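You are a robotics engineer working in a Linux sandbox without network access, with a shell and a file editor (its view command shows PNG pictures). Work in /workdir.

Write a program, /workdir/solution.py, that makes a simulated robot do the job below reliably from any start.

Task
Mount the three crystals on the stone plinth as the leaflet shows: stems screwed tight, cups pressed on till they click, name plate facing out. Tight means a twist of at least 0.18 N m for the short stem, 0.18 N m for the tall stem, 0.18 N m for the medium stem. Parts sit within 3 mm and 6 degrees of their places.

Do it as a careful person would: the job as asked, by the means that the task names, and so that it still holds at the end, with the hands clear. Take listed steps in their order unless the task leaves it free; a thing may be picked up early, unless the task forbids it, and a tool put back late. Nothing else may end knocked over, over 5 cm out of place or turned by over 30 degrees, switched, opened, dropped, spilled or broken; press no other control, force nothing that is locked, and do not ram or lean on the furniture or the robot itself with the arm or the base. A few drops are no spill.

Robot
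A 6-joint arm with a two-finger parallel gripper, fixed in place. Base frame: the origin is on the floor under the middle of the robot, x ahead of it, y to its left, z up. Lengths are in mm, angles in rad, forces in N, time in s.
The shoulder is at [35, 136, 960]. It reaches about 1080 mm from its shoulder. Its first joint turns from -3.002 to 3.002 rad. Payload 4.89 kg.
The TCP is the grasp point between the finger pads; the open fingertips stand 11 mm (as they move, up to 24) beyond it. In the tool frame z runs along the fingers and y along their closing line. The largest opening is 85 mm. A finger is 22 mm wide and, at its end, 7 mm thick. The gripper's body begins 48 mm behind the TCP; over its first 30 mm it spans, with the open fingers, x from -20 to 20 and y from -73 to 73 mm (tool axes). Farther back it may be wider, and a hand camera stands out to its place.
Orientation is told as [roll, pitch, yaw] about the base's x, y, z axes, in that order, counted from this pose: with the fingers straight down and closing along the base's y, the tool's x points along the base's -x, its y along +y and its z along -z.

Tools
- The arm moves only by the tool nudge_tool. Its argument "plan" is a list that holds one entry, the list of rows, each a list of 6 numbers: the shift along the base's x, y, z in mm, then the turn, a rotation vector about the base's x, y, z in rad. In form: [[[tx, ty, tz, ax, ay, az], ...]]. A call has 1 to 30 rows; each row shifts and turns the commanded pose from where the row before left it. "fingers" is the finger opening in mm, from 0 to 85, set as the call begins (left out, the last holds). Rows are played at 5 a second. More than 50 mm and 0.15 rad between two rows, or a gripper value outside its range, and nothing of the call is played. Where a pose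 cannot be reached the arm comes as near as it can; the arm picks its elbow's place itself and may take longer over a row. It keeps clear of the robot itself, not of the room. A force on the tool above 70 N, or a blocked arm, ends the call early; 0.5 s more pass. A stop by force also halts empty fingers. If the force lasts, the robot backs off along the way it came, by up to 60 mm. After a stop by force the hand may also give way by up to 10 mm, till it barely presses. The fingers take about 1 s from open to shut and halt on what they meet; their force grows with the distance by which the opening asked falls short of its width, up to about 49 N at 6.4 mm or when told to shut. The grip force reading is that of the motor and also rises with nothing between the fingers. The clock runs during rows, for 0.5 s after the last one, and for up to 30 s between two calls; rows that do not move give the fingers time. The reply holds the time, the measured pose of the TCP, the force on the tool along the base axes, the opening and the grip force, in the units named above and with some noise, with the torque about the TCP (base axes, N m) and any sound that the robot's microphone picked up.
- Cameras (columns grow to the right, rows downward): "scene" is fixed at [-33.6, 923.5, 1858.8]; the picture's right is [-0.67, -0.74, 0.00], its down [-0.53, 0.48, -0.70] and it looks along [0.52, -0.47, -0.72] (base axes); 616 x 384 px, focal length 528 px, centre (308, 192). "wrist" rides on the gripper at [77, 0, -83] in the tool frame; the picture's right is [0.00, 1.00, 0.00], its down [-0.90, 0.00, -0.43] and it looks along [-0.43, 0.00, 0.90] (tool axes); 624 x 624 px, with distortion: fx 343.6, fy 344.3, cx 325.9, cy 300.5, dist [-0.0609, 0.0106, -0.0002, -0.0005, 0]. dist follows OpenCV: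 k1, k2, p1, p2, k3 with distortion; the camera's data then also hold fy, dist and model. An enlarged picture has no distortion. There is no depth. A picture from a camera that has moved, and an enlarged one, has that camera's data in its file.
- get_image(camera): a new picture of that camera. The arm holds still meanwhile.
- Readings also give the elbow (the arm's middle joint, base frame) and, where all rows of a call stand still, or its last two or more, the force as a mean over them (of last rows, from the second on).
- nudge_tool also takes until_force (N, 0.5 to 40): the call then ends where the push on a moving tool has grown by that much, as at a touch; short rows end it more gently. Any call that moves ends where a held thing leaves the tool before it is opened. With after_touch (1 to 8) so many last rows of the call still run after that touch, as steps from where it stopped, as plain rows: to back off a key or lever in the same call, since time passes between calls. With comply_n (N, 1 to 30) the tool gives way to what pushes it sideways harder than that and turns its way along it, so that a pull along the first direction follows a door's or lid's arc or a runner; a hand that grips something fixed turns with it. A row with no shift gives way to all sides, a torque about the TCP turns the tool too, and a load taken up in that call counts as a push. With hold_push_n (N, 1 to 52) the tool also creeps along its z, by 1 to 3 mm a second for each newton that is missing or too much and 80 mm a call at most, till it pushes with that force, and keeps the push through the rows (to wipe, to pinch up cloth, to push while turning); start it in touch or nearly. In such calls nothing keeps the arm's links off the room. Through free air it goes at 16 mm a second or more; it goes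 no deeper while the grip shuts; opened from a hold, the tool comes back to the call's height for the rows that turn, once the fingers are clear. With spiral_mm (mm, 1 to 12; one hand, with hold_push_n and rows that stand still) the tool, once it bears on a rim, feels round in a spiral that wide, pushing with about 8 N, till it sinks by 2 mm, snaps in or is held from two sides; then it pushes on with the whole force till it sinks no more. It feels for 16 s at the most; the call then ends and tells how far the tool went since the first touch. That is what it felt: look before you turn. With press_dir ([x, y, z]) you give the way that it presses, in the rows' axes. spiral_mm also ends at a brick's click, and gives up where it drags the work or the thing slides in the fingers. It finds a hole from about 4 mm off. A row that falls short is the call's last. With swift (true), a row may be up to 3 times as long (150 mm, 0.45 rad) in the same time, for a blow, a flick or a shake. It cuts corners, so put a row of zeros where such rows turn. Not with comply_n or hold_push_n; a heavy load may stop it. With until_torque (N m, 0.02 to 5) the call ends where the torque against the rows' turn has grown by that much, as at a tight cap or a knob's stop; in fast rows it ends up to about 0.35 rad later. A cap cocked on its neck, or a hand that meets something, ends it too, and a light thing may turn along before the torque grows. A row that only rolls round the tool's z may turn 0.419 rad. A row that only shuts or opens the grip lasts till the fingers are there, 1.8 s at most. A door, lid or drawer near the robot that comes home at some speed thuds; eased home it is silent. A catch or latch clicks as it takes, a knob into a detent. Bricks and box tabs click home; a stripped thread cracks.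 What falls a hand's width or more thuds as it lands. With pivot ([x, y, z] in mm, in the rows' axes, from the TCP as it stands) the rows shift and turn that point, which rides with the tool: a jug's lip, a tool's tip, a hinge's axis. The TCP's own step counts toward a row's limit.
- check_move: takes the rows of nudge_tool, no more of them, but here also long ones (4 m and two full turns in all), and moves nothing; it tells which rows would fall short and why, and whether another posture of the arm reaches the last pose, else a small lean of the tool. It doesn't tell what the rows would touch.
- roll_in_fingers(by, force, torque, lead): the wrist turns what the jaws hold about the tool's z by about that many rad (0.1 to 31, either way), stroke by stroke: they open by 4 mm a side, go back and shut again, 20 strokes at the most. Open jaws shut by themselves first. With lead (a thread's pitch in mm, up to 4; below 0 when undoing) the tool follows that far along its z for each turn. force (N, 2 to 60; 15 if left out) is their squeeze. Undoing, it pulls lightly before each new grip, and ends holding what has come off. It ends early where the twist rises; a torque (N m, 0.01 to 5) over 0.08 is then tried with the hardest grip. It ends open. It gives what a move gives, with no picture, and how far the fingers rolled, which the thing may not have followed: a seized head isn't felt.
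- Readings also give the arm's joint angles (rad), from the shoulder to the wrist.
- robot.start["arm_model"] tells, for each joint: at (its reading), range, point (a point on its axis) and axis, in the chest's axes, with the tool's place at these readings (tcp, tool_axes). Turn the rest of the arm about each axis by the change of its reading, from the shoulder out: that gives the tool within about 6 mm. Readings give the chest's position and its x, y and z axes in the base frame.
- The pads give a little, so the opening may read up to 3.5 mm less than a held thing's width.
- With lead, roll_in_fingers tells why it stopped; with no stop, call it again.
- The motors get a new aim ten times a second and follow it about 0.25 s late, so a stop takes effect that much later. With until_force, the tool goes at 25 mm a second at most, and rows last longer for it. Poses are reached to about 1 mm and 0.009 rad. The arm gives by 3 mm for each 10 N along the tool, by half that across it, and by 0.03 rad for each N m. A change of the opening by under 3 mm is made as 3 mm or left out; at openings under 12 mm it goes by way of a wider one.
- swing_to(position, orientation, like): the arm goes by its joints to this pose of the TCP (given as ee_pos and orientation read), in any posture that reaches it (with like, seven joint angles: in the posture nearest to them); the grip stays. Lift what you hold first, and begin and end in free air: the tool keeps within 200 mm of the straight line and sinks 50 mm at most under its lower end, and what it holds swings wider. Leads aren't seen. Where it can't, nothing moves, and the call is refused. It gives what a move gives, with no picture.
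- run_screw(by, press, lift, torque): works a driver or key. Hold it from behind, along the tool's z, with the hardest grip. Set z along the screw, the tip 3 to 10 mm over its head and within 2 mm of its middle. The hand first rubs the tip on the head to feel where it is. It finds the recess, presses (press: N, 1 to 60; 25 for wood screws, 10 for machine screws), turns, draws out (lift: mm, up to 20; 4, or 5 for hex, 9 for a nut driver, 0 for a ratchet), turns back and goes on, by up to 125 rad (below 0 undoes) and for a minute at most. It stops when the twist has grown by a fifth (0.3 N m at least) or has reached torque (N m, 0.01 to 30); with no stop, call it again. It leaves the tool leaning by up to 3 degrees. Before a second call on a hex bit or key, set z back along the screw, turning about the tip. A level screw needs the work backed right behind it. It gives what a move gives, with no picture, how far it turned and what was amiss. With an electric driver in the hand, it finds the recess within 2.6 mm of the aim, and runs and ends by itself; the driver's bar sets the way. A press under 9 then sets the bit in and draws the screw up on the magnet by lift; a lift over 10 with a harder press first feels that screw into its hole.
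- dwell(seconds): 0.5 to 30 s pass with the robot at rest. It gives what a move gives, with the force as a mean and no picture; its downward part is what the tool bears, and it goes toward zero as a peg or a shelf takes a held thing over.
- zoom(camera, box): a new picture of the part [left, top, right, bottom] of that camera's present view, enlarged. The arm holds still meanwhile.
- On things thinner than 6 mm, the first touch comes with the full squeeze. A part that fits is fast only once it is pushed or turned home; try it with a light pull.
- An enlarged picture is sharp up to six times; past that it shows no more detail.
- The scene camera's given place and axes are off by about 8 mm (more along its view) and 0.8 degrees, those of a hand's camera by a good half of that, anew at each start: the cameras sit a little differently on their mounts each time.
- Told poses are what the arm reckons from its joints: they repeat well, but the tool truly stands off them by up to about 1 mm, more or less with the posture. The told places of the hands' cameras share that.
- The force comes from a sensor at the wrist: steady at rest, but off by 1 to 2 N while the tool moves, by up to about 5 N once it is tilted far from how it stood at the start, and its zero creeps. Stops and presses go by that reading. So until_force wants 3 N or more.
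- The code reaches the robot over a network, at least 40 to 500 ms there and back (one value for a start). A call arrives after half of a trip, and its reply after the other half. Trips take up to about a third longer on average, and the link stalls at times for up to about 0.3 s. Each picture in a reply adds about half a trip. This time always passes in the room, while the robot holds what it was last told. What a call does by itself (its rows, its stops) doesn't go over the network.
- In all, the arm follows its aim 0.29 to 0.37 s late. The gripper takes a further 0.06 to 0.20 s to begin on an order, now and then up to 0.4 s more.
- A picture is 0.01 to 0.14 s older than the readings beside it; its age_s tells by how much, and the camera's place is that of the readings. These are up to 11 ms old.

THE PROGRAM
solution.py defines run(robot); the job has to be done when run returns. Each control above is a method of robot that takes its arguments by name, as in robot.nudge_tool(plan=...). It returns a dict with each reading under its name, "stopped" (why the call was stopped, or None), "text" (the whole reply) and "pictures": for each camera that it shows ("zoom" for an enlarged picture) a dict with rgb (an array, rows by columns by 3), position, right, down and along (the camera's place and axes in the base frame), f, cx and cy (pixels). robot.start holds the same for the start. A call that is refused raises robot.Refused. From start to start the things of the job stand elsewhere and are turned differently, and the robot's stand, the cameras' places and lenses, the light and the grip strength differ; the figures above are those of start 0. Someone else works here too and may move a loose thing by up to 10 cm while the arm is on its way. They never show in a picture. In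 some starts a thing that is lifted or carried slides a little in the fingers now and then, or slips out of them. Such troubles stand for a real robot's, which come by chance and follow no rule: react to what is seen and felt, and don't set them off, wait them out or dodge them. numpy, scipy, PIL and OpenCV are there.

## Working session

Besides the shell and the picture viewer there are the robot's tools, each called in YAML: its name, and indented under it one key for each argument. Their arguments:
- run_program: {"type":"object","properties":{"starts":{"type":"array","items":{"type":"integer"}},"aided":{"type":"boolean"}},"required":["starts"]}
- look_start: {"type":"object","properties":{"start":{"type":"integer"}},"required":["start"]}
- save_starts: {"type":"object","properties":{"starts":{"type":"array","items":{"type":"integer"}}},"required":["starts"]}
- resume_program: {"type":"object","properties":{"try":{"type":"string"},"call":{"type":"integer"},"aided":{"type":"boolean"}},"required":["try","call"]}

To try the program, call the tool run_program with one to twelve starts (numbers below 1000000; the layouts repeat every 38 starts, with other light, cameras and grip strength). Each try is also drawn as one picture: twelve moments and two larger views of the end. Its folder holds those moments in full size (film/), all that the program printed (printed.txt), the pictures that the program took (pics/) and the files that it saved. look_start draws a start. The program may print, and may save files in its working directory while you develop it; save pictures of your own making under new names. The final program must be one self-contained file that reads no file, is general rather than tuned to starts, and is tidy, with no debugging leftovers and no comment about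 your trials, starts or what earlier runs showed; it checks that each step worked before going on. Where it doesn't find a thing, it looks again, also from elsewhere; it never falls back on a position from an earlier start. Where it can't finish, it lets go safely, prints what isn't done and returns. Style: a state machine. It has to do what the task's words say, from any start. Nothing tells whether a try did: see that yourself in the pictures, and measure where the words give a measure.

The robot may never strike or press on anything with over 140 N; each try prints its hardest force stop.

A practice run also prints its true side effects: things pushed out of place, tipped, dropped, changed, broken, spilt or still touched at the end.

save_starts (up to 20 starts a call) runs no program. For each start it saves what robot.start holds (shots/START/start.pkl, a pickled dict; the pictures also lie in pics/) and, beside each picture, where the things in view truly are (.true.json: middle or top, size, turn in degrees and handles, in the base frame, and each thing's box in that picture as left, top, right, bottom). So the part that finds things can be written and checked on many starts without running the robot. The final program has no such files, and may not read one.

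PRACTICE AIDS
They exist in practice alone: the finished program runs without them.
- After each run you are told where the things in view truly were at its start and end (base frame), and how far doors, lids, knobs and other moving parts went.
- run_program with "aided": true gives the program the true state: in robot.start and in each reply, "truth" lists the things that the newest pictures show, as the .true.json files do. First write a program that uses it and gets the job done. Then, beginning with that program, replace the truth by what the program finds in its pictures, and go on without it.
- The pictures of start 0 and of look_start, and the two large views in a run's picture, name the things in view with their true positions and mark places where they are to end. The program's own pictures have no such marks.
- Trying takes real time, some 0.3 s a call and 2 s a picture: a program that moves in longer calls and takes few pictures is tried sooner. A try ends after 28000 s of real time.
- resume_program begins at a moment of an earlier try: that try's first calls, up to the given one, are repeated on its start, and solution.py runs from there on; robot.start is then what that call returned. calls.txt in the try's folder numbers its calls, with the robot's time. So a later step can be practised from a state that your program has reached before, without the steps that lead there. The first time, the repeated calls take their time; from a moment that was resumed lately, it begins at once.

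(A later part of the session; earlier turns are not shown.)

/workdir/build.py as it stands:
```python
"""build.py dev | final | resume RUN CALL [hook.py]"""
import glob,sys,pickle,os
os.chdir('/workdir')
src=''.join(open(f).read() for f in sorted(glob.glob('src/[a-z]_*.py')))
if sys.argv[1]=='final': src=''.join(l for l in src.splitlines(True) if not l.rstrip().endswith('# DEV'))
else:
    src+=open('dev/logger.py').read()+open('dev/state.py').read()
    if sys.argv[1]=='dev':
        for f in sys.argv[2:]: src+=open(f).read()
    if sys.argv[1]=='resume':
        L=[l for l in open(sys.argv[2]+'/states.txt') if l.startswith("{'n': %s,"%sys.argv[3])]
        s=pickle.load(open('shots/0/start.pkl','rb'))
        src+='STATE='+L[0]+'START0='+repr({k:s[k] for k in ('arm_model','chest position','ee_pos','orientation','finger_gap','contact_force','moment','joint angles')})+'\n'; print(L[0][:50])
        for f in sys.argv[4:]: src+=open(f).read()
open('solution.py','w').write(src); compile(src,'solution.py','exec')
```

```bash
cd /workdir && cat src/g_planner.py src/e_arm.py
```

```text
# ---------------------------------------------------------------- choosing grips

APPROACH = 45.0  # the last stretch to a grip and the first one away from it run along the fingers
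RELEASE = 10.0  # how much wider than a thing the fingers open to let go of it
HOVER = 22.0  # how far above its place a held thing pauses

# Where the pads may bear on a round thing: heights from and to, width, first spin and spin step about its axis.
WAISTS = {
    "short stem": [(27, 38, 25, 0, 15), (0, 14, 29, 0, 15)],
    "tall stem": [(82, 93, 25, 0, 15), (0, 14, 29, 0, 15), (22, 76, 14, 0, 15)],
    "medium stem": [(52, 63, 25, 0, 15), (0, 14, 29, 0, 15), (22, 46, 14, 0, 15)],
    "claw cup": [(10, 22, 43, 0, 60), (31, 35, 55, 30, 60), (0, 9, 16, 0, 15)],
    "deep cup": [(10, 32, 32, 0, 15), (0, 9, 16, 0, 15)],
    "wide cup": [(10, 21, 44, 0, 15), (0, 9, 16, 0, 15)],
    "rose quartz ball": [(19, 29, 48, 0, 15)],
    "amethyst point": [(0, 58, 22.5, 0, 60), (0, 58, 25, 30, 60)],
    "selenite tower": [(1, 30, 38, 0, 15), (33, 47, 30.5, 0, 15)],
}

Grip = collections.namedtuple("Grip", "hand width slant merit")  # hand: the tool's pose in the thing's frame
Purpose = collections.namedtuple("Purpose", "goals cost final")  # goals, cost: of a grip; goals as (merit, pose) pairs
Move = collections.namedtuple("Move", "merit name grip opening goal final")


def waist_grips(name, low, high, width):
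    """Grips across a waist with the fingers in the thing's x-z plane."""
    tip, pads = fingertip(width), hand_balls(width + 4.8)
    generator = np.arange(low + 0.5, high)[:, None] * Z
    balance = SHAPES[name].patch[:, 2].mean()
    heights = np.linspace(low + 7, high - 7, round((high - low) / 11)) if high - low > 20 else [(low + high) / 2]
    for height, slant, depth, aside in itertools.product(heights, np.radians(np.arange(-135, 136, 7.5)),
                                                         (3, 6, 9, 13), (-4, 0, 4) if high > 9 else (-8, 0, 8)):
        R = turn(slant * Y) @ FINGERS_DOWN
        hand = Pose(height * Z - R @ [aside, 0, tip - depth], R)
        x, _, z = hand.local(generator).T
        contact = np.sum((np.abs(x) < 10.5) & (z < tip - 1) & (z > tip - 37))
        if contact >= min(6, high - low) and np.min(distances_to(name, Pose(), hand.at(pads[:, :3])) - pads[:, 3]) > -0.2:
            yield Grip(hand, width, abs(slant), 0.5 * min(contact, 14) + 2.2 * np.sqrt(depth) - 0.3 * abs(aside)
                       - 0.06 * abs(height - balance))


@functools.cache
def spins(first, step):
    return np.array([turn(angle * Z) for angle in np.radians(np.arange(first, 360, step))])


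def end_grips(name):
    """Grips from end to end, for a thing that lies with its side against something."""
    length = 34.0 if name == "claw cup" else SHAPES[name].height
    R = np.column_stack([Y, Z, X])
    return [Grip(Pose(length / 2 * Z - (fingertip(length) - depth) * X, R), length, np.pi / 2, depth / 2)
            for depth in (5, 9) if length < 80 and name != "rose quartz ball"]


def plate_grips(width, slants, places, heights):
    """Grips across a plate's y, with the fingers' lowest corner at one of these heights in its frame."""
    for slant, x, height in itertools.product(np.radians(slants), places, heights):
        R = turn(slant * Y) @ FINGERS_DOWN
        tip = np.array([x, 0, height + 11 * abs(np.sin(slant))])
        yield Grip(Pose(tip - fingertip(width) * R[:, 2], R), width, abs(slant),
                   12 - abs(x) * (0.05 + width / 200) - 4 * abs(np.sin(slant)) - (0.3 + width / 20) * (height - heights[0]))


def name_plate_grips():
    """Grips on the faces, from the top edge or from an end, and on the long edges for when it lies flat."""
    yield from plate_grips(3, np.arange(-30, 31, 3.75), range(-36, 37, 6), (12.5, 16, 20))
    for side in (-1, 1):
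        yield from plate_grips(3, side * np.arange(37.5, 68, 7.5), side * np.arange(-10, 35, 11), (11,))
        for grip in plate_grips(3, side * np.arange(75, 136, 7.5), (side * 28,), (4,)):
            yield grip._replace(merit=6.0)
    for grip in plate_grips(30, np.arange(-60, 61, 7.5), range(-24, 25, 12), (1.7, 3.0)):
        yield grip._replace(hand=LYING.inverse() @ grip.hand)
        yield grip._replace(hand=LYING.inverse() @ HALF_TURN @ grip.hand)


@functools.cache
def grips_on(name):
    """Pairs of a grip and the turns about the thing's axis that make more grips of it."""
    if name in WAISTS:
        kinds = [(waist_grips(name, low, high, width), first, step) for low, high, width, first, step in WAISTS[name]]
        return [(grip._replace(merit=grip.merit - first / 15), spins(first, step))
                for grips, first, step in kinds + [(end_grips(name), 0, 15)] for grip in grips]
    grips = plate_grips(44, np.arange(-30, 31, 7.5), range(-60, 61, 12), (-2, 1.7, 3.0))
    return [(grip, spins(0, 180)) for grip in (grips if name == "step plate" else name_plate_grips())]


def within(most, cost):
    """A grip's cost by its slant, up to the most that will do."""
    return lambda grip: cost(grip.slant) if grip.slant <= most else np.inf


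def from_above(places, grip):
    return [(merit, place) for merit, place in places if (place @ grip.hand).axis[2] < 0]


class Planner:
    """Chooses how to take a thing and where to put it: at its seat, or first somewhere handier."""

    def __init__(self, arm, scene):
        self.arm, self.scene = arm, scene
        self.tried = collections.defaultdict(list)  # tool poses already used, so that a grip that failed is varied

    def opening_for(self, tool, width, others, everything):
        """(room, opening) with which the fingers best get round a thing, or None."""
        arm = self.arm
        if arm.room(others, tool, width + 3.6, spare=0.8, enough=1) < 0:
            return None
        if arm.kinematics.easy_joints(tool.shifted(25 * Z), 0.5) is None:
            return None
        options = [(min(arm.room(others, tool, width + 2 * play, spare=0.8, enough=4), play - 1.2), width + 2 * play)
                   for play in (8, 5, 3, 1.8) if width + 2 * play <= 85]
        for room, opening in sorted(options, reverse=True):
            if room > 0 and all(arm.room(everything, tool.shifted(-back * tool.axis), opening, spare=0.6, enough=1) > 0
                                for back in (4, 10, 18, 30, APPROACH)):
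                return room, opening
        return None

    def delivery(self, name, grip, spin, purpose, obstacles):
        """The best (merit, goal) for a thing in this grip, taken with the wrist at spin; or None."""
        arm = self.arm
        options = []
        for merit, goal in purpose.goals(grip):
            q = arm.kinematics.easy_joints(goal @ grip.hand, 0.8)
            if q is not None:
                options.append((merit - 0.25 * q[5] ** 2 - 0.4 * abs(q[5] + spin), goal))
        best = None
        for merit, goal in sorted(options, key=lambda option: -option[0]):
            if best and merit < best[0]:
                break
            tool = (goal @ grip.hand).shifted(3.5 * Z)
            poses = [tool, tool.shifted(-APPROACH * tool.axis), tool.shifted(2 * HOVER * Z)]
            if purpose.final and name in STEMS:
                poses += [tool.turned(turn(a * Z), goal.p) for a in (-0.6, -0.3, 0.3, 0.6)]
            room = 8.0
            for pose in poses:
                if room > 0:
                    room = arm.room(obstacles, pose, min(grip.width + RELEASE, 85), spare=0.6, enough=room)
            if room > 0 and (best is None or merit + 1.5 * (room - 8) > best[0]):
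                best = merit + 1.5 * (room - 8), goal
        return best

    def ranked_grips(self, name, pose, purpose):
        """(highest merit to hope for, merit, grip) for the grips that come from above, the best first."""
        options = []
        for grip, turns in grips_on(name):
            if purpose.cost(grip) < np.inf:
                ups = pose.R[2] @ turns
                balls = moved_balls(grip.hand, hand_balls(grip.width + 3.6))
                lowest = np.min(ups @ balls[:, :3].T - balls[:, 3], axis=1) + pose.p[2] - self.scene.bench.level
                tilts = np.arccos(np.clip(-ups @ grip.hand.axis, -1, 1))
                merits = grip.merit - purpose.cost(grip) - 5 * tilts ** 2
                options += [(merits[k] + 5 * np.sqrt(min(lowest[k], 4)), merits[k], grip, turns, k)
                            for k in np.flatnonzero((tilts < 1.105) & (lowest > 0))]
        for hope, merit, grip, turns, k in sorted(options, key=lambda option: -option[0]):
            yield hope, merit, grip._replace(hand=Pose(R=turns[k]) @ grip.hand)

    def best(self, name, purpose, ignore=()):
        """The best move for a purpose, or None."""
        pose = self.scene.poses[name]
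        everything, others = self.scene.obstacles(ignore), self.scene.obstacles((name, *ignore))
        best, delivered, hopeless = None, 0, collections.Counter()
        for hope, merit, grip in self.ranked_grips(name, pose, purpose):
            if best and (hope < best.merit + 1 or delivered > 30):
                break
            tool = pose @ grip.hand
            kind = grip.width, *np.round(grip.hand.R[2], 2), round(grip.hand.p[2] / 8)
            fingers = hopeless[kind] < 3 and self.opening_for(tool, grip.width, others, everything)
            if not fingers:
                continue
            spin = self.arm.wrist(tool)[2]
            merit += 5 * np.sqrt(fingers[0]) - 0.25 * spin ** 2 - 4 * sum(
                np.linalg.norm(tool.at(60 * np.eye(3)) - old.at(60 * np.eye(3))) < 25 for old in self.tried[name])
            if best and merit < best.merit:
                continue
            found = self.delivery(name, grip, spin, purpose, others)
            delivered += bool(found)
            hopeless[kind] += not found and name in WAISTS
            if found and (best is None or merit + found[0] > best.merit):
                best = Move(merit + found[0], name, grip, fingers[1], found[1], purpose.final)
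        return best

    def free_spots(self, name, shun):
        """(merit, point) for a few bare places on the bench, well away from its edge and easy to reach."""
        scene, bench = self.scene, self.scene.bench
        points = grid(bench.frame, *(np.arange(a, b, 18.0) for a, b in zip(bench.low, bench.high))).reshape(-1, 3)
        stretch = np.linalg.norm((points - self.arm.kinematics.base)[:, :2], axis=1)
        way = sum(np.linalg.norm(points - pose.p, axis=1) for pose in (scene.poses[name], scene.seats(name)[0]))
        merits = -0.012 * way - 0.06 * np.maximum(stretch - 790, 0) + 0.06 * np.minimum(bench.inset(points), 170)
        free = scene.free_round(points, name) - SHAPES[name].radius
        merits += 0.25 * np.minimum(free, 40) + 0.05 * np.minimum(scene.free_round(points, name, (60, 100)), 120)
        fit_for_use = (bench.inset(points) > 60) & (stretch < 880) & (free > 12)
        if shun is not None:
            fit_for_use &= np.linalg.norm(points - shun, axis=1) > 170
        chosen = []
        for k in np.argsort(-merits):
            if len(chosen) < 8 and fit_for_use[k] and all(np.linalg.norm(points[k] - points[j]) > 55 for j in chosen):
                chosen.append(k)
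        return [(merits[k] - merits[chosen[0]], points[k]) for k in chosen]

    def to_mount(self, name):
        seats = [(0, seat) for seat in self.scene.seats(name)]
        return Purpose(lambda grip: seats, within(0.45 if name in STEMS + CUPS else 0.6, lambda slant: 25 * slant), True)

    def to_stand(self, name, shun=None):
        places = [(merit, level_pose(point, k * np.pi / 6)) for merit, point in self.free_spots(name, shun)
                  for k in range(12)]
        return Purpose(lambda grip: places, within(1.1, lambda slant: 5 * slant ** 2), False)

    def to_lay(self, name, shun=None):
        """Lying on its side, at places from which it can be stood up next."""
        shape, scene = SHAPES[name], self.scene
        lying = min(resting_attitudes(shape, [0], False), key=lambda attitude: abs(attitude.axis[2]))
        options = [(merit - 4 * abs(swing), level_pose(point, yaw_of(-point) - yaw_of(lying.axis) + swing) @ lying)
                   for merit, point in self.free_spots(name, shun) for swing in (0, -0.5, 0.5, -1.0, 1.0)]
        grips = self.ranked_grips(name, lying.shifted(scene.bench.level * Z), self.to_stand(name))
        grips = list(itertools.islice(grips, 0, 60, 3))
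        others, spine = scene.obstacles((name,)), np.outer(np.linspace(0, shape.height, 4), Z)
        places = list(itertools.islice((
            (merit, place) for merit, place in sorted(options, key=lambda option: -option[0])
            if scene.free_round(place.at(spine), name).min() > shape.radius + 14
            and all(any(self.opening_for((place @ grip.hand).shifted(by * place.axis * [1, 1, 0]), grip.width, others, others)
                        for _, _, grip in grips) for by in (-6, 6))), 12))
        rolls = [level_pose((0, 0, 0), k * np.pi / 12) for k in range(24)]

        def goals(grip):
            roll = min(rolls, key=lambda other: (lying @ other @ grip.hand).axis[2])
            return [(merit, place @ roll) for merit, place in places]

        return Purpose(goals, lambda grip: 5 * (grip.slant - np.pi / 2) ** 2, False)

    def to_end(self):
        """The name plate, stood on one end in its holder so that its faces come free; best where it can be righted next."""
        name, places = "name plate", []
        for place in ends_in(self.scene.poses["crystal board"] @ HOLDER, (-22, 22)):
            with self.scene.supposing({name: place}):
                places.append((0 if self.best(name, self.to_stand(name)) else -15, place))

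        def cost(grip):
            tilt = np.arccos(abs(grip.hand.axis[0]))
            return 5 * tilt ** 2 if tilt < 1.1 else np.inf

        return Purpose(lambda grip: from_above(places, grip), cost, False)

    def to_spread(self):
        """The name plate, flat on a free part of the bench and with one end toward the robot."""
        places = [(merit - 4 * abs(swing), level_pose(point, yaw_of(point) + swing) @ end @ LYING @ face)
                  for merit, point in self.free_spots("name plate", None) for swing in (0, -0.5, 0.5)
                  for end in (Pose(), HALF_TURN) for face in (Pose(), HALF_TURN)]
        return Purpose(lambda grip: from_above(places, grip), lambda grip: 0.0 if grip.width > 20 else np.inf, False)

    def purposes(self, name, mount, shun):
        """What may be done with a thing, the most useful first."""
        if mount:
            yield self.to_mount(name)
        if name != "step plate":
            yield self.to_stand(name, shun)
        if name in WAISTS:
            yield self.to_lay(name, shun)
        elif name == "name plate" and "crystal board" in self.scene.poses:
            yield self.to_end()
            yield self.to_spread()

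    def plan(self, name, due=True, ignore=(), shun=None):
        """The next move for a thing that is due to be mounted, or else only to be put handier; or None."""
        pose = self.scene.poses[name]
        mount = due and (is_upright(pose) if name in WAISTS else pose.axis[2] > 0.5)
        return next(filter(None, (self.best(name, purpose, ignore) for purpose in self.purposes(name, mount, shun))), None)

    def in_place(self, name):
        """A move that only takes hold of a stem or cup where it stands, to fasten it; or None."""
        here = [(0, self.scene.poses[name])]
        return self.best(name, self.to_mount(name)._replace(goals=lambda grip: here))

    def pressing(self, name):
        """A move that sets the fingertips on a cup: shut on its floor or, if it is too narrow, apart on its rim."""
        shape, others = SHAPES[name], self.scene.obstacles((name,))
        gap, height = (0.0, CUP_FLOOR) if shape.radius >= 20 else (2 * shape.radius - 9.5, shape.height)
        for slant in sorted(np.arange(-0.39, 0.4, 0.065), key=abs):
            R = turn(slant * Y) @ FINGERS_DOWN
            lowest = [np.clip(-140 * R[2, 0], -4, 4), 0, fingertip(gap)]
            grip = Grip(Pose(height * Z - R @ lowest, R), gap, abs(slant), 0)
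            found = self.delivery(name, grip, self.arm.wrist()[2], self.to_mount(name), others)
            if found:
                return Move(found[0], name, grip, gap, found[1], True)
        return None

    def amend(self, move, mount):
        """The move for the held thing as it now sits in the fingers, or None."""
        arm = self.arm
        grip = move.grip._replace(hand=arm.in_hand.inverse(), width=round(arm.gap))
        for purpose in self.purposes(move.name, mount, None):
            found = self.delivery(move.name, grip, arm.wrist()[2], purpose, self.scene.obstacles((move.name,)))
            if found:
                return move._replace(grip=grip, goal=found[1], final=purpose.final)
        return None

    def shut_in_later(self, name):
        """Whether a thing could not be taken any more once the parts before it are mounted."""
        before = itertools.takewhile(lambda other: other != name, SEATS)
        with self.scene.supposing({other: self.scene.seats(other)[0] for other in before}):
            return self.plan(name) is None

    def blocker(self, name):
        """A loose part that is in the way of taking a thing and can itself be moved, or None."""
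        scene = self.scene
        point = scene.poses[name].at(SHAPES[name].middle)
        near = sorted(WAISTS.keys() & scene.poses.keys() - {name, *scene.mounted},
                      key=lambda other: distances_to(other, scene.poses[other], point[None])[0])[:4]
        for count in range(1, len(near) + 1):
            if self.plan(name, ignore=near[:count]):
                return next((other for other in near[count - 1::-1] if self.plan(other, False, shun=point)), None)
        return None


# ---------------------------------------------------------------- moving the arm

EMPTY = 0.8  # shut fingers that read less than this hold nothing


def steps_between(a, b, stride, swing):
    """Poses on the straight way from a to b, without a."""
    shift, spin = b.p - a.p, turn_vector(b.R @ a.R.T)
    n = int(max(np.linalg.norm(shift) / stride, np.linalg.norm(spin) / swing)) + 1
    return [Pose(a.p + shift * k / n, turn(spin * k / n) @ a.R) for k in range(1, n + 1)]


class Arm:
    """The robot's controls, with the commanded pose tracked and paths kept clear of the scene."""

    def __init__(self, robot, scene):
        self.robot, self.scene = robot, scene
        self.kinematics = Kinematics(robot.start)
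        self.lens = robot.start["pictures"]["wrist"]
        self.optics = Optics()
        self.held = None
        self.in_hand = None
        self.heard = ""
        self._read(robot.start)
        self.home = self.aim = self.tool

    def _read(self, reply):
        self.tool = Pose(reply["ee_pos"], Rotation.from_euler("xyz", reply["orientation"]).as_matrix() @ FINGERS_DOWN)
        self.gap = float(np.clip(reply["finger_gap"], 0, 85))
        self.force = np.array(reply.get("mean force") or reply["contact_force"])
        self.moment = np.array(reply["moment"])
        self.joints = np.delete(reply["joint angles"], 2)

    def call(self, control, **arguments):
        try:
            reply = getattr(self.robot, control)(**arguments)
        except self.robot.Refused as refusal:
            self.aim = self.tool
            raise Trouble(f"{control} was refused: {refusal}") from refusal
        self.heard += " ".join(row for row in reply["text"].splitlines() if row.startswith("heard"))
        if "ee_pos" in reply:
            self._read(reply)
            if reply["stopped"] or "hold_push_n" in arguments:
                self.aim = self.tool
            if self.held and ("left the tool" in (reply["stopped"] or "") or self.gap < EMPTY):
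                self._slipped()
        return reply

    def _slipped(self):
        """Shuts the fingers to feel whether a thing that slipped is gone or has only slid."""
        name, self.held = self.held, None
        self.fingers(0, 3)
        if self.gap >= EMPTY:
            self.held = name
            raise Trouble(f"the {name} slid in the fingers")
        del self.scene.poses[name]
        raise Lost(f"the {name} left the fingers", self.tool.p)

    def play(self, poses, rest=0, **options):
        """Runs through the poses and rests some rows. Tells why it stopped early, or None."""
        poses = list(poses)
        poses += [poses[-1] if poses else self.aim] * rest
        for first in range(0, len(poses), 30):
            rows = []
            for pose in poses[first:first + 30]:
                shift = np.round(pose.p - self.aim.p, 1)  # rows count in steps of 0.1 mm and 0.01 degrees
                spin = np.radians(np.round(np.degrees(turn_vector(pose.R @ self.aim.R.T)), 2))
                rows.append([*shift.tolist(), *spin.tolist()])
                self.aim = Pose(self.aim.p + shift, turn(spin) @ self.aim.R)
            stopped = self.call("nudge_tool", plan=[rows], **options)["stopped"]
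            if stopped:
                return stopped
        return None

    def straight(self, goal, stride=20.0, swing=0.1, **options):
        return self.play(steps_between(self.aim, goal, stride, swing), **options)

    def fingers(self, opening, rest=1):
        self.play([], rest, fingers=float(np.clip(opening, 0, 85)))

    def settle(self, goal, point=(0, 0, 20)):
        """In free air, trims the aim until a point of the tool frame is where the goal has it."""
        for _ in range(3):
            spin = turn_vector(goal.R @ self.tool.R.T)
            spin = 0.7 * spin * (np.linalg.norm(spin) > 0.008)
            shift = goal.at(point) - Pose(self.tool.p, turn(spin) @ self.tool.R).at(point)
            if not spin.any() and np.linalg.norm(shift * [1, 1, 0.5]) < 0.65:
                break
            if np.linalg.norm(shift) > 15:
                raise Trouble("the arm did not get where it was sent")
            self.play([Pose(self.aim.p + 0.7 * shift, turn(spin) @ self.aim.R)], rest=1)
        self.aim = goal

    def wrist(self, pose=None):
        """The wrist's angles at a pose, or as they are now."""
        q = self.kinematics.joints(pose) if pose else self.joints
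        if q is None:
            raise Trouble("a pose is out of reach")
        return self.kinematics.wrist_angles(q)

    def load(self):
        """Balls in the tool frame for the held thing, if any."""
        return moved_balls(self.in_hand, skin_balls(SHAPES[self.held])) if self.held else None

    def bodies(self, tool, gap, load=None, spare=1.0):
        """Balls for the fingers, the hand, the arm and a load (tool frame); None if out of easy reach."""
        q = self.kinematics.easy_joints(tool, spare)
        if q is None:
            return None
        hand = moved_balls(tool, hand_balls(gap))
        fine = hand[:, 3] < 6
        return [hand[fine], hand[~fine], self.kinematics.link_balls(q)] + ([] if load is None else [moved_balls(tool, load)])

    def room(self, obstacles, tool, gap, load=None, spare=1.0, enough=40.0):
        bodies = self.bodies(tool, gap, load, spare)
        return -np.inf if bodies is None else obstacles.gap(*bodies, enough=enough)

    def _within_reach(self, point, wrist):
        inward = -unit((point - self.kinematics.base) * [1, 1, 0])
        for back in range(0, 300, 8):
            pose = self.kinematics.posed(point + back * inward, wrist)
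            if self.kinematics.easy_joints(pose, 0.5) is not None:
                break
        return pose

    def route(self, goal, gap):
        """The lowest clear way to the goal: up, across and down. If need be it bends toward the arm's home."""
        first, last, load = self.wrist(), self.wrist(goal), self.load()
        stride, swing, margin = (25, 0.1, 12) if self.held else (42, 0.12, 25)
        obstacles = {wanted: self.scene.obstacles((self.held,), leeway=wanted + 2) for wanted in (margin, margin / 3)}

        def room(pose, wanted=margin / 3):
            return self.room(obstacles[wanted], pose, gap, load, 0.2, wanted)

        def leg(a, b, from_wrist, to_wrist):
            turning = np.linalg.norm(to_wrist - from_wrist) + abs(wrapped(yaw_of(b) - yaw_of(a)))
            n = int(max(np.linalg.norm(b - a) / stride, turning / swing)) + 1
            return [self._within_reach(a + t * (b - a), from_wrist + t * (to_wrist - from_wrist))
                    for t in np.arange(1, n + 1) / n]

        leaving, arriving = room(self.aim) - 1.0, room(goal) - 1.0
        if arriving < -3:
            raise Trouble("there is no room where the hand should go")
        low, high = sorted((self.aim.p[2], goal.p[2]))
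        levels = [*np.arange(low, high, 40), *np.arange(high, high + 330, 15)]
        for bend, level in itertools.product((0, 0.15, 0.4), levels):
            a, b = (np.append((end.p + bend * (self.home.p - end.p))[:2], max(level, end.p[2])) for end in (self.aim, goal))
            up, across, down = leg(self.aim.p, a, first, first), leg(a, b, first, last), leg(b, goal.p, last, last)
            if (all(room(pose, margin) >= margin for pose in [across[-1], up[-1], *across])
                    and all(room(pose) >= leaving for pose in up) and all(room(pose) >= arriving for pose in down)):
                way = [self.aim]
                for pose in up + across + down[:-1] + [goal]:
                    if np.linalg.norm(pose.at(100 * np.eye(3)) - way[-1].at(100 * np.eye(3))) > 0.05:
                        way += steps_between(way[-1], pose, 49, 0.148)
                return way[1:]
        raise Trouble("there is no clear way")

    def travel(self, goal, opening=None):
        """Goes to the goal through free air. Empty fingers take the opening as soon as there is room for it."""
        change = not self.held and opening is not None and abs(opening - self.gap) > 1
        early = change and (opening < self.gap or self.room(self.scene.obstacles(), self.aim, opening, spare=0) > 15)
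        options = {"fingers": float(opening)} if early else {}
        stopped = self.play(self.route(goal, max(self.gap, opening) if early else self.gap), rest=1, **options)
        if stopped or np.linalg.norm(self.tool.p - goal.p) > 12:
            self.aim = self.tool
            raise Trouble(f"the arm was held up on its way ({stopped})")
        if change and abs(opening - self.gap) > 1.5:
            self.fingers(opening)

    def back_off(self):
        """Rises out of any touch, as far as the arm reaches and nothing is above."""
        obstacles = self.scene.obstacles((self.held,))
        if self.room(obstacles, self.aim, self.gap, self.load(), spare=0) < 12:
            self.straight(self._within_reach(self.aim.p + 25 * Z, self.wrist()), stride=5.0, until_force=20.0)

    def picture(self, box):
        reply = self.call("zoom", camera="wrist", box=[int(v) for v in box])
        return View.of(reply["pictures"]["zoom"], self.optics, self.gap)

    def close_up(self, point, radius):
        """An enlarged picture of what lies within radius of a point."""
        x, y, depth = (self.tool @ CAMERA @ self.optics.offset).local(point)
        size = len(self.lens["rgb"])
        half = np.clip(self.lens["f"] * radius / max(depth, 1), size / 12, size / 2)
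        u, v = np.clip(self.lens["f"] * np.array([x, y]) / max(depth, 1) + [self.lens["cx"], self.lens["cy"]],
                       half, size - half)
        return self.picture([u - half, v - half, u + half, v + half])

    def look_past(self, point, radius):
        """A close-up without what the held thing covers."""
        view = self.close_up(point, radius)
        if self.held:
            view.hide(self.tool.at(self.load()[:, :3]), round(0.03 * view.focal))
        return view

    def viewpoint(self, point, wrist, distance):
        """The tool pose that has the point in the free part of the picture, or None if it is not safe."""
        pose = self.kinematics.posed(point, wrist, CAMERA.p + distance * unit(np.array([-0.15, 0, 1])))
        return pose if self.room(self.scene.obstacles((self.held,)), pose, 85, self.load()) > 28 else None
```

```bash
cd /workdir && cat src/f_survey.py
```

```text
# ---------------------------------------------------------------- finding things

SURE, POSSIBLE = 0.43, 0.28  # likenesses at which a thing counts as found, and as worth a closer look


def level_attitudes(height=0.0, period=2 * np.pi, step=0.07):
    return [level_pose(height * Z, yaw) for yaw in np.arange(0, period, step)]


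def is_upright(pose):
    return bool(pose.axis[2] > 0.999)


def resting_attitudes(shape, heights, leaning):
    """The ways a round thing can lie with its lowest point at one of these heights, if asked also propped up."""
    if isinstance(shape, Ball):
        return [Pose(height * Z) for height in heights]
    corners = np.array([(side * (r + x), 0, z + end * half) for x, _, z, r, _, half, _ in shape.solids
                        for side in (-1, 1) for end in (-1, 1)])
    hull = cv2.convexHull(np.float32(corners[:, ::2]))[:, 0].astype(float)
    centre = shape.patch.mean(0) * Z
    tilts = list(np.linspace(0, np.pi, 13)) if leaning else []
    for a, b in zip(hull, np.roll(hull, -1, axis=0)):
        along, length = unit(b - a), np.linalg.norm(b - a)
        if a[0] + b[0] > -0.1 and length > 11 and -4 < (centre[::2] - a) @ along < length + 4 and not leaning:
            tilts.append(np.arctan2(along[1], along[0]))
    attitudes = []
    for tilt in tilts:
        tipped = turn(tilt * Y)
        count = int(np.pi * max(shape.height, 2 * shape.radius) * abs(np.sin(tilt)) / 6.5)
        yaws = np.arange(count) * 2 * np.pi / count if count else np.arange(0, shape.symmetry or 0.1, 0.35)
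        for yaw, height in itertools.product(yaws, heights):
            foot = -(tipped @ centre) * [1, 1, 0] + (height - np.min(corners @ tipped[2])) * Z
            attitudes.append(level_pose((0, 0, 0), yaw) @ Pose(foot, tipped))
    return attitudes


def ends_in(holder, offsets, leans=(0,)):
    """The poses of the name plate standing on one end in its holder, at these offsets along the slot."""
    return [holder @ facing @ Pose(R=turn(lean * X)) @ Pose((x - 15 * side, 0, 45), turn(side * np.pi / 2 * Y))
            for x, lean, facing, side in itertools.product(offsets, leans, (Pose(), HALF_TURN), (-1, 1))]


def lettering(pose, views, heights):
    """From 0 (blank) to 1: how plainly letters show at these heights on the name plate's front; 0.5 if out of sight."""
    points = pose.at([(x, -1.5, z) for z in heights for x in np.arange(-32, 32, 0.5)])
    found = []
    for view in views:
        seen = view.sees(points)
        if seen.mean() > 0.6 and unit(pose.local(view.camera.p))[1] < -0.25:
            light = np.log(sample(view.rgb, view.project(points)).mean(1) + 12).reshape(len(heights), -1)
            ripple = ndimage.uniform_filter1d(light, 3) - ndimage.uniform_filter1d(light, 17)
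            found.append(np.median(np.abs(ripple.ravel()[seen])))
    return ramp(np.mean(found), 0.05, 0.12) if found else 0.5


def read_name_plate(score, pose, views):
    """Turns a fit of the name plate so that its title line is at the top, and marks it down if its front is blank."""
    flips = pose, pose.turned(turn(np.pi * pose.R[:, 1]), pose.at(SHAPES["name plate"].middle))
    titles = [lettering(flip, views, (21, 22.5, 24)) for flip in flips]
    return score * min(1.0, 0.4 + 1.2 * max(titles)), flips[int(titles[1] > titles[0] + 0.2)]


class Surveyor:
    """Looks for things with the hand camera and keeps the scene up to date."""

    def __init__(self, arm, scene):
        self.arm, self.scene = arm, scene
        self.wide = []

    def spots(self, views, shape, near, radius, step, height, least=0.5):
        """Places on the bench near a point above which one of the thing's colours is seen at that height."""
        bench = self.scene.bench
        x, y, _ = bench.frame.local(near)
        steps = np.arange(-radius, radius, step)
        points = grid(bench.frame, x + steps, y + steps)
        keep = (bench.inset(points) > -10) & (np.linalg.norm((points - near)[..., :2], axis=2) < radius)
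        tone = sum(mosaic(views, points + height * Z, kind)[0] for kind in {shape.colour_from(Y), shape.colour_from(-Y)})
        return points[keep & (tone > least)]

    def find_flat(self, name, views, near, radius, grain, attitudes, least=0.5):
        """The best (likeness, pose) pairs for a level thing."""
        shape = SHAPES[name]
        spots = self.spots(views, shape, near, radius, 2 * grain, attitudes[0].at(shape.patch.mean(0))[2], least)
        found = []
        for pose in sweep(shape, views, spots, attitudes, grain, 8, 3):
            chosen = best_views(views, pose.at(shape.patch), 5)
            pose = fit(shape, pose, chosen, LEVEL, grain * np.array([1.5, 1.0, 0.6, 0.3, 0.15]))
            found.append((likeness(shape, pose, chosen, grain / 3, min(2.5, len(views) / 3), strict=True), pose))
        return sorted(found, key=lambda entry: -entry[0]) or [(0.0, Pose())]

    def overview(self, swing):
        """From high up, finds the bench and roughly the plinth and the leaflet."""
        arm, scene = self.arm, self.scene
        fixed = arm.robot.start["pictures"]["scene"]
        watched = fixed["position"] + fixed["along"] * (BENCH_HEIGHT - fixed["position"][2]) / fixed["along"][2]
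        ahead = yaw_of(watched) + swing
        self.wide = []
        for lean in (0.5, 0.0, -0.5):
            R = turn(ahead * Z) @ turn(lean * X) @ turn(-0.25 * Y) @ FINGERS_DOWN
            arm.travel(Pose(520 * heading(ahead) + (BENCH_HEIGHT + 640) * Z - R @ CAMERA.p, R), 85)
            self.wide.append(arm.picture([0, 0, *arm.lens["rgb"].shape[1::-1]]))
        self.read_overview(750 * heading(ahead))

    def read_overview(self, near):
        scene = self.scene
        scene.bench = Bench.seen_in(self.wide, self.arm.optics, near)
        score, pose = self.find_flat("plinth", self.wide[1:2], near, 500, 4.0, level_attitudes(), 0.3)[0]
        if score < 0.3:
            raise Trouble("the plinth is not in view")
        scene.poses["plinth"] = pose
        facing = [level_pose((0, 0, 0), yaw_of(-scene.bench.frame.R[:, 1]) + a) for a in np.arange(-0.6, 0.6, 0.04)]
        for name, radius in (("leaflet", 550), ("other leaflet", 1200)):
            for score, pose in self.find_flat(name, self.wide, near, radius, 6.0, facing, 0.1):
                if score > 0.25 and (name == "leaflet" or np.linalg.norm(pose.p - near) > 550):
                    scene.poses[name] = pose
                    break

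    def measure_plinth(self):
        """Looks at the plinth from all round, which also tells how the camera sits on the hand."""
        arm, scene = self.arm, self.scene
        top = scene.poses["plinth"].at(PLINTH_TOP * Z)
        views = []
        for pitch, lean, spin in ((-0.1, -0.4, 0), (0.1, 0.1, -1.4), (-0.3, 0, -2.6), (-0.55, 0, 0),
                                  (-0.1, 0.4, 0.4), (0.0, -0.1, 1.6), (-0.3, 0.1, 2.6)):
            options = (arm.viewpoint(top, (pitch - more, lean, spin), distance)
                       for more in (0, 0.15, 0.3, 0.45) for distance in (300, 350, 400, 450, 500))
            pose = next((pose for pose in options if pose), None)
            if pose:
                arm.travel(pose)
                views.append(arm.close_up(top, 155))
        self.read_plinth(views)

    def read_plinth(self, views):
        scene = self.scene
        plinth = calibrate(self.arm.optics, scene.poses["plinth"], views + self.wide)
        if len(views) < 4 or likeness(SHAPES["plinth"], plinth, views) < 0.5:
            raise Trouble("the plinth could not be measured")
        scene.poses["plinth"] = plinth
        for view, name in itertools.product(self.wide, scene.poses.keys() - {"plinth"}):
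            view.hide(scene.poses[name].at(LEAFLET.edges[:, :3]), 9)
        scene.bench = Bench.seen_in(self.wide, self.arm.optics, scene.bench.frame.p)
        scene.bench.frame.p[2] = plinth.p[2]

    def fly_over(self, twist):
        """Overlapping pictures of the bench on both sides of the plinth."""
        arm, bench = self.arm, self.scene.bench
        middle = bench.frame.local(self.scene.poses["plinth"].p)[1]
        ys = np.linspace(max(middle - 350, bench.low[1] + 200), min(middle + 370, bench.high[1] - 200), 5)
        views = []
        for x, y in [(bench.low[0] + 140, y) for y in ys] + [(bench.low[0] + 340, y) for y in ys[::-1]]:
            point = bench.frame.at((x, y, 0))
            spin = wrapped(yaw_of(bench.frame.R[:, 0]) - yaw_of(point)) + 0.15 + twist / 2
            options = (arm.viewpoint(point, (pitch, lean, spin), distance) for lean in (0, -0.2, 0.2)
                       for pitch in (0.05, -0.1, -0.25, -0.4, -0.55) for distance in (440, 490, 540))
            pose = next((pose for pose in options if pose), None)
            if pose:
                arm.travel(pose, 85)
                views += [arm.picture([0, 0, 350, 350]), arm.picture([274, 0, 624, 350])]
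        return views

    def search(self, near, twist):
        """Looks over the bench, and closely round a point if one is given; finds all that is not where it was."""
        scene = self.scene
        views = []
        if near is not None:
            with contextlib.suppress(Trouble):
                views += self.look_round(np.append(near[:2], scene.bench.level + 20), 170, 360, twist)
        self.read_bench(views + self.fly_over(twist))

    def read_bench(self, views):
        scene = self.scene
        self.follow_plinth(views)
        for name in scene.poses.keys() & {*FIXTURES, *SEATS} - set(scene.mounted):
            if self.judge(name, scene.poses[name], views) < SURE:
                del scene.poses[name]
        scene.clutter = scene.clutter[:0]
        if scene.due and scene.due not in scene.poses:
            for pose in (scene.seats(scene.due)[0].shifted(up * Z) for up in (5.0, 2.5, 0.0)):
                if self.judge(scene.due, pose, views) > SURE + 0.1:
                    scene.poses[scene.due] = pose
        self.read_fixtures(views)
        scores = self.read_parts([name for name in SEATS if name not in scene.poses], views, scene.poses["plinth"].p, 620)
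        print("PARTS", {k[:4]: round(v, 2) for k, v in scores.items()})  # DEV
        self.read_clutter(views + self.wide)

    @contextlib.contextmanager
    def screened(self, name, views):
        """For a while, leaves out of the views what other known things hide of this one."""
        screens = self.scene.screens(name, self.arm.held)
        for view in views:
            view.screens = screens
        yield
        for view in views:
            view.screens = None

    def judge(self, name, pose, views):
        """The likeness of a thing at, or within a hair of, a pose."""
        shape = SHAPES[name]
        chosen = best_views(views, pose.at(shape.patch), 6)
        with self.screened(name, chosen):
            pose = fit(shape, pose, chosen, UPRIGHT, (1.2, 0.8, 0.5))
            score = likeness(shape, pose, chosen, strict=True)
            if name == "name plate":
                score, _ = read_name_plate(score, pose, chosen)
        print("JUDGE", name, round(score, 2))  # DEV
        return score

    def follow_plinth(self, views):
        """Finds the plinth again if it has been moved."""
        old = self.scene.poses["plinth"]
        still = self.judge("plinth", old, views)
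        if still < 0.6:
            score, pose = max(((self.judge("plinth", pose, views), pose) for _, pose in self.find_flat(
                "plinth", views, old.p, 200, 3.0, [Pose(R=turn(a * Z) @ old.R) for a in np.arange(-1.2, 1.2, 0.05)], -1)),
                key=lambda entry: entry[0])
            if score > max(still + 0.05, POSSIBLE):
                self.scene.move_plinth(pose)

    def read_fixtures(self, views):
        """Finds the two boards, the name plate in its holder and the step plate on its rest."""
        poses = self.scene.poses
        for name, least, attitudes in (
                ("crystal board", 0.3, level_attitudes()), ("peg board", 0.3, level_attitudes(0, np.pi)),
                ("step plate", 0.58, level_attitudes(REST_TOP, np.pi)), ("plate rest", 0.3, level_attitudes(0, np.pi))):
            found = [] if name in poses else self.find_flat(name, views, poses["plinth"].p, 520, 3.0, attitudes)
            print("FLAT", name, [round(score, 2) for score, _ in found])  # DEV
            found = [(score, pose) for score, pose in found if score > least and self.scene.overlap(name, pose) < 0.1]
            if name == "crystal board":
                found = [(likeness(SHAPES[name], pose, views, strict=True)
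                          * (0.2 + likeness(SHAPES["name plate"], pose @ HOLDER, views, 1.0, strict=True)), pose)
                         for _, board in found for pose in (board, board @ HALF_TURN)]
            if found:
                poses[name] = max(found, key=lambda entry: entry[0])[1]
                if name == "step plate":
                    poses.setdefault("plate rest", poses[name].shifted(-REST_TOP * Z))
        if "name plate" not in poses and "crystal board" in poses:
            if self.judge("name plate", poses["crystal board"] @ HOLDER, views) > SURE:
                poses["name plate"] = poses["crystal board"] @ HOLDER

    def stray_plates(self, name, views, near, radius):
        """(likeness, pose) pairs for a plate that is off its usual place, perhaps aslant on something."""
        shape, scene, rough, found = SHAPES[name], self.scene, [], []
        rests = [Pose()] if name == "step plate" else [LYING, LYING @ HALF_TURN]
        slopes = [(0, 0), (0.1, 0), (0.25, 0), (0, 0.4)] + [(0, 1.0), (0, np.pi / 2)] * (name == "name plate")
        for level in (0, BOARD_TOP, REST_TOP, PLINTH_TOP + 3, STUD_TOP):
            spots = self.spots(views, shape, near, radius, 6.0, level + 5)
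            spots = spots[scene.ground(spots, 25) >= min(level, BOARD_TOP if level <= REST_TOP else PLINTH_TOP)]
            for rest, (pitch, roll) in itertools.product(rests, slopes):
                aslant = Pose(R=turn(pitch * Y + roll * X)) @ rest
                lift = level - aslant.at(skin_balls(shape)[:, :3])[:, 2].min()
                attitudes = [attitude @ aslant for attitude in level_attitudes(lift, np.pi * (1 + bool(pitch or roll)), 8 / shape.size)]
                rough += sweep(shape, views, spots, attitudes, 3.0, 4, 3, lambda at: scene.overlap(name, at) < 0.3)
        if name == "name plate" and "crystal board" in scene.poses:
            rough += ends_in(scene.poses["crystal board"] @ HOLDER, range(-30, 31, 10), (-0.2, -0.1, 0, 0.1, 0.2))[::2]
        for pose in rough:
            chosen = best_views(views, pose.at(shape.patch), 6)
            pose = fit(shape, pose, chosen, FREE, (4, 3, 2, 1.5, 1))
            if likeness(shape, pose, chosen, 1.0, 2.5, strict=True) > 0.2:
                with self.screened(name, chosen):
                    pose = fit(shape, pose, chosen, FREE, (2, 1.5, 1, 0.6, 0.4))
                    entry = likeness(shape, pose, chosen, least=2.5, strict=True), pose
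                    found.append(read_name_plate(*entry, chosen) if name == "name plate" else entry)
        return sorted((entry for entry in found if scene.could_rest(name, entry[1])), key=lambda entry: -entry[0])

    def candidates(self, name, views, near, radius, leaning):
        """(likeness, pose) pairs for a loose part, the best first."""
        shape, scene = SHAPES[name], self.scene
        if isinstance(shape, Flat):
            return [] if leaning else self.stray_plates(name, views, near, radius)
        spots = self.spots(views, shape, near, radius, 3.0, min(20.0, shape.height / 2), 0.4)
        raised = scene.ground(spots, 25)
        rough = []
        for level in np.unique(raised):
            attitudes = resting_attitudes(shape, np.unique([0, min(level, BOARD_TOP), level]), leaning)
            for upright, group in itertools.groupby(sorted(attitudes, key=is_upright), is_upright):
                rough += sweep(shape, views, spots[raised == level], list(group), 1.5,
                               4 if upright or level > BOARD_TOP else 9, allowed=lambda at: scene.overlap(name, at) < 0.3)
        found = []
        for pose in rough:
            chosen = best_views(views, pose.at(shape.patch[::6]), 6)
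            for spreads in ((2.5, 1.8, 1.2, 0.8), (1.2, 0.8, 0.6, 0.5, 0.4)):
                pose = fit(shape, pose, chosen, FREE, spreads)
                score = likeness(shape, pose, chosen, least=2.5, strict=True)
                if score < 0.18 or not scene.could_rest(name, pose):
                    break
            else:
                found.append((score, pose))
        found.sort(key=lambda entry: -entry[0])
        return [(score, pose) for k, (score, pose) in enumerate(found)
                if all(np.linalg.norm(pose.p - other.p) > 5 for _, other in found[:k])]

    def read_parts(self, names, views, near, radius):
        """Finds loose parts so that no two share a place. Doubtful ones are sought again in every attitude."""
        poses, scores = self.scene.poses, dict.fromkeys(names, 0.0)
        for leaning in (False, True):
            doubtful = [name for name in names if scores[name] < SURE]
            kept = {name: [(scores[name], poses.pop(name))] for name in doubtful if name in poses}
            choices = [{}]
            for name in doubtful:
                found = kept.get(name, []) * leaning + self.candidates(name, views, near, radius, leaning)[:6]
                choices += [{**chosen, name: (score, pose)} for chosen in choices for score, pose in found
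                            if all(shared(name, pose, other, there) < 0.12 for other, (_, there) in chosen.items())]
                choices = sorted(choices, key=lambda chosen: -sum(score ** 3 for score, _ in chosen.values()))[:200]
            for name, (scores[name], pose) in choices[0].items():
                if scores[name] > POSSIBLE:
                    poses[name] = pose
        return scores

    def read_clutter(self, views):
        """Marks what else stands on the bench: columns behind which no view shows the bare top."""
        scene, bench = self.scene, self.scene.bench
        points = grid(bench.frame, *(np.arange(a + 45, b - 45, 8.0) for a, b in zip(bench.low, bench.high)))
        filled, heights = np.ones(points.shape[:2], bool), np.zeros(points.shape[:2])
        for height in range(4, 125, 12):
            bare, seen = mosaic(views, points + height * Z, "bench")
            filled &= (bare < 0.2) & (seen >= 2)
            heights[filled] = height + 14
        heights = ndimage.maximum_filter(heights * ndimage.binary_opening(heights > 0, np.ones((2, 2))), 2)[1::2, 1::2]
        cells = bench.frame.local(points[1::2, 1::2][heights > 0]) - 4
        scene.clutter = np.reshape([box(12, 12, 0, h, x, y) for (x, y, _), h in zip(cells, heights[heights > 0])], (-1, 7))
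        for name, pose in scene.poses.items():
            scene.place(name, pose)

    def look_round(self, point, radius, distance, twist=0.0):
        """Pictures of what is within radius of a point, from up to three sides."""
        arm = self.arm
        spin = float(np.clip(arm.wrist()[2], -1.0, 1.0))
        options = []
        for pitch, lean in itertools.product((0.2, -0.05, -0.3, -0.55, -0.8), (-0.5, -0.25, 0, 0.25, 0.5)):
            poses = (arm.viewpoint(point, (pitch + twist / 8, lean, spin + twist), distance + more) for more in (0, 60, 120))
            pose = next((pose for pose in poses if pose), None)
            if pose:
                eye = pose.at(CAMERA.p)
                ray = unit(eye - point)
                options.append((pose, ray, min(ray[2], 0.85) - np.linalg.norm(eye - point) / 1000
                                + self.scene.sight(point, eye) / 30))
        if len(options) < 3:
            raise Trouble("there is no place to look from")

        def worth(triple):
            return sum(merit for _, _, merit in triple) + 2.5 * min(
                min(0.75, np.linalg.norm(a[1] - b[1])) for a, b in itertools.combinations(triple, 2))

        views = []
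        for pose, _, _ in sorted(max(itertools.combinations(options, 3), key=worth),
                                 key=lambda option: np.linalg.norm(option[0].p - arm.aim.p)):
            arm.travel(pose, 85)
            views.append(arm.look_past(point, radius))
        return views

    @staticmethod
    def refine(shape, pose, views):
        """The best fit near a pose, with its likeness. What stands nearly plumb is taken to stand plumb."""
        flat = isinstance(shape, Flat)
        starts = [pose] + [pose.shifted(by * pose.axis) for by in ((5,) if flat or is_upright(pose) else (-10, -5, 5, 10))]
        if isinstance(shape, NamePlate):
            foot = pose.at(shape.middle) - np.abs(pose.R[2]) @ shape.solids[0, 3:6] * Z
            starts += [pose.turned(turn(lean * np.cross(Z, pose.R[:, 1])), foot) for lean in (-0.2, -0.1, 0.1, 0.2)]
        if not flat and shape.symmetry:
            starts += [pose @ level_pose((0, 0, 0), k * shape.symmetry / 4) for k in (1, 2, 3)]
        fits = [fit(shape, start, views, FREE, (3, 2.5, 1.8, 1.2, 0.8, 0.5, 0.3)) for start in starts]
        best = max(fits, key=lambda other: likeness(shape, other, views, 0.4))
        starts = [pose] + [best.shifted(by) for by in 1.7 * np.vstack([np.eye(3), -np.eye(3)])]
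        fits = [fit(shape, start, views, FREE, (0.8, 0.5, 0.3, 0.3)) for start in starts]
        best = max(fits + [best], key=lambda other: likeness(shape, other, views, 0.4))
        if flat and angle_between(best.axis, Z) < 0.2:
            level = best.turned(turn_onto(best.axis, Z), best.at(2 * shape.solids[0, :3]))
            level = fit(shape, level, views, UPRIGHT, (0.8, 0.5, 0.3, 0.3))
            best = level if likeness(shape, level, views, 0.4) > 0.8 * likeness(shape, best, views, 0.4) else best
        if angle_between(best.axis, Z) < min(0.08, 3 / shape.size) or isinstance(shape, Ball):
            best = best.turned(turn_onto(best.axis, Z), best.at(shape.middle))
            best = fit(shape, best, views, UPRIGHT, (0.6, 0.4, 0.3))
        return likeness(shape, best, views), best

    def inspect(self, name, twist):
        """Measures a thing from close by, where it is believed to be."""
        shape, pose = SHAPES[name], self.scene.poses.get(name)
        if pose is None:
            raise Lost(f"the {name} is nowhere to be seen")
        views = self.look_round(pose.at(shape.middle), shape.size + 25, max(230, 2.3 * shape.size), twist)
        with self.screened(name, views):
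            score, seen = self.refine(shape, pose, views)
            if name == "name plate":
                score, seen = read_name_plate(score, seen, views)
        print("INSPECT", name, round(score, 2), (seen.p - pose.p).round(1), dev_err(name, seen))  # DEV
        if score < SURE:
            raise Lost(f"the {name} is not where it was", pose.p)
        return seen

    def plinth_in_place(self):
        """Whether one picture from where the hand is shows the plinth where it is believed to be."""
        shape, pose = SHAPES["plinth"], self.scene.poses["plinth"]
        views = [self.arm.look_past(pose.at(shape.middle), 160)]
        with self.screened("plinth", views):
            seen = fit(shape, pose, views, LEVEL)
            score = likeness(shape, seen, views, least=0.01)
        print("PLINTH", round(score, 2), round(apart(shape, pose, seen), 1), dev_err("plinth", pose))  # DEV
        return score > 0.35 and apart(shape, pose, seen) < 2.5

    def remeasure_plinth(self, twist):
        try:
            self.scene.move_plinth(self.inspect("plinth", twist))
        except Lost:
            self.follow_plinth(self.look_round(self.scene.poses["plinth"].p, 260, 450, twist))
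            self.scene.move_plinth(self.inspect("plinth", twist))
```

```bash
cd /workdir && cp -r src /tmp/src_023 && python build.py dev && echo ok
```

```text
ok
```

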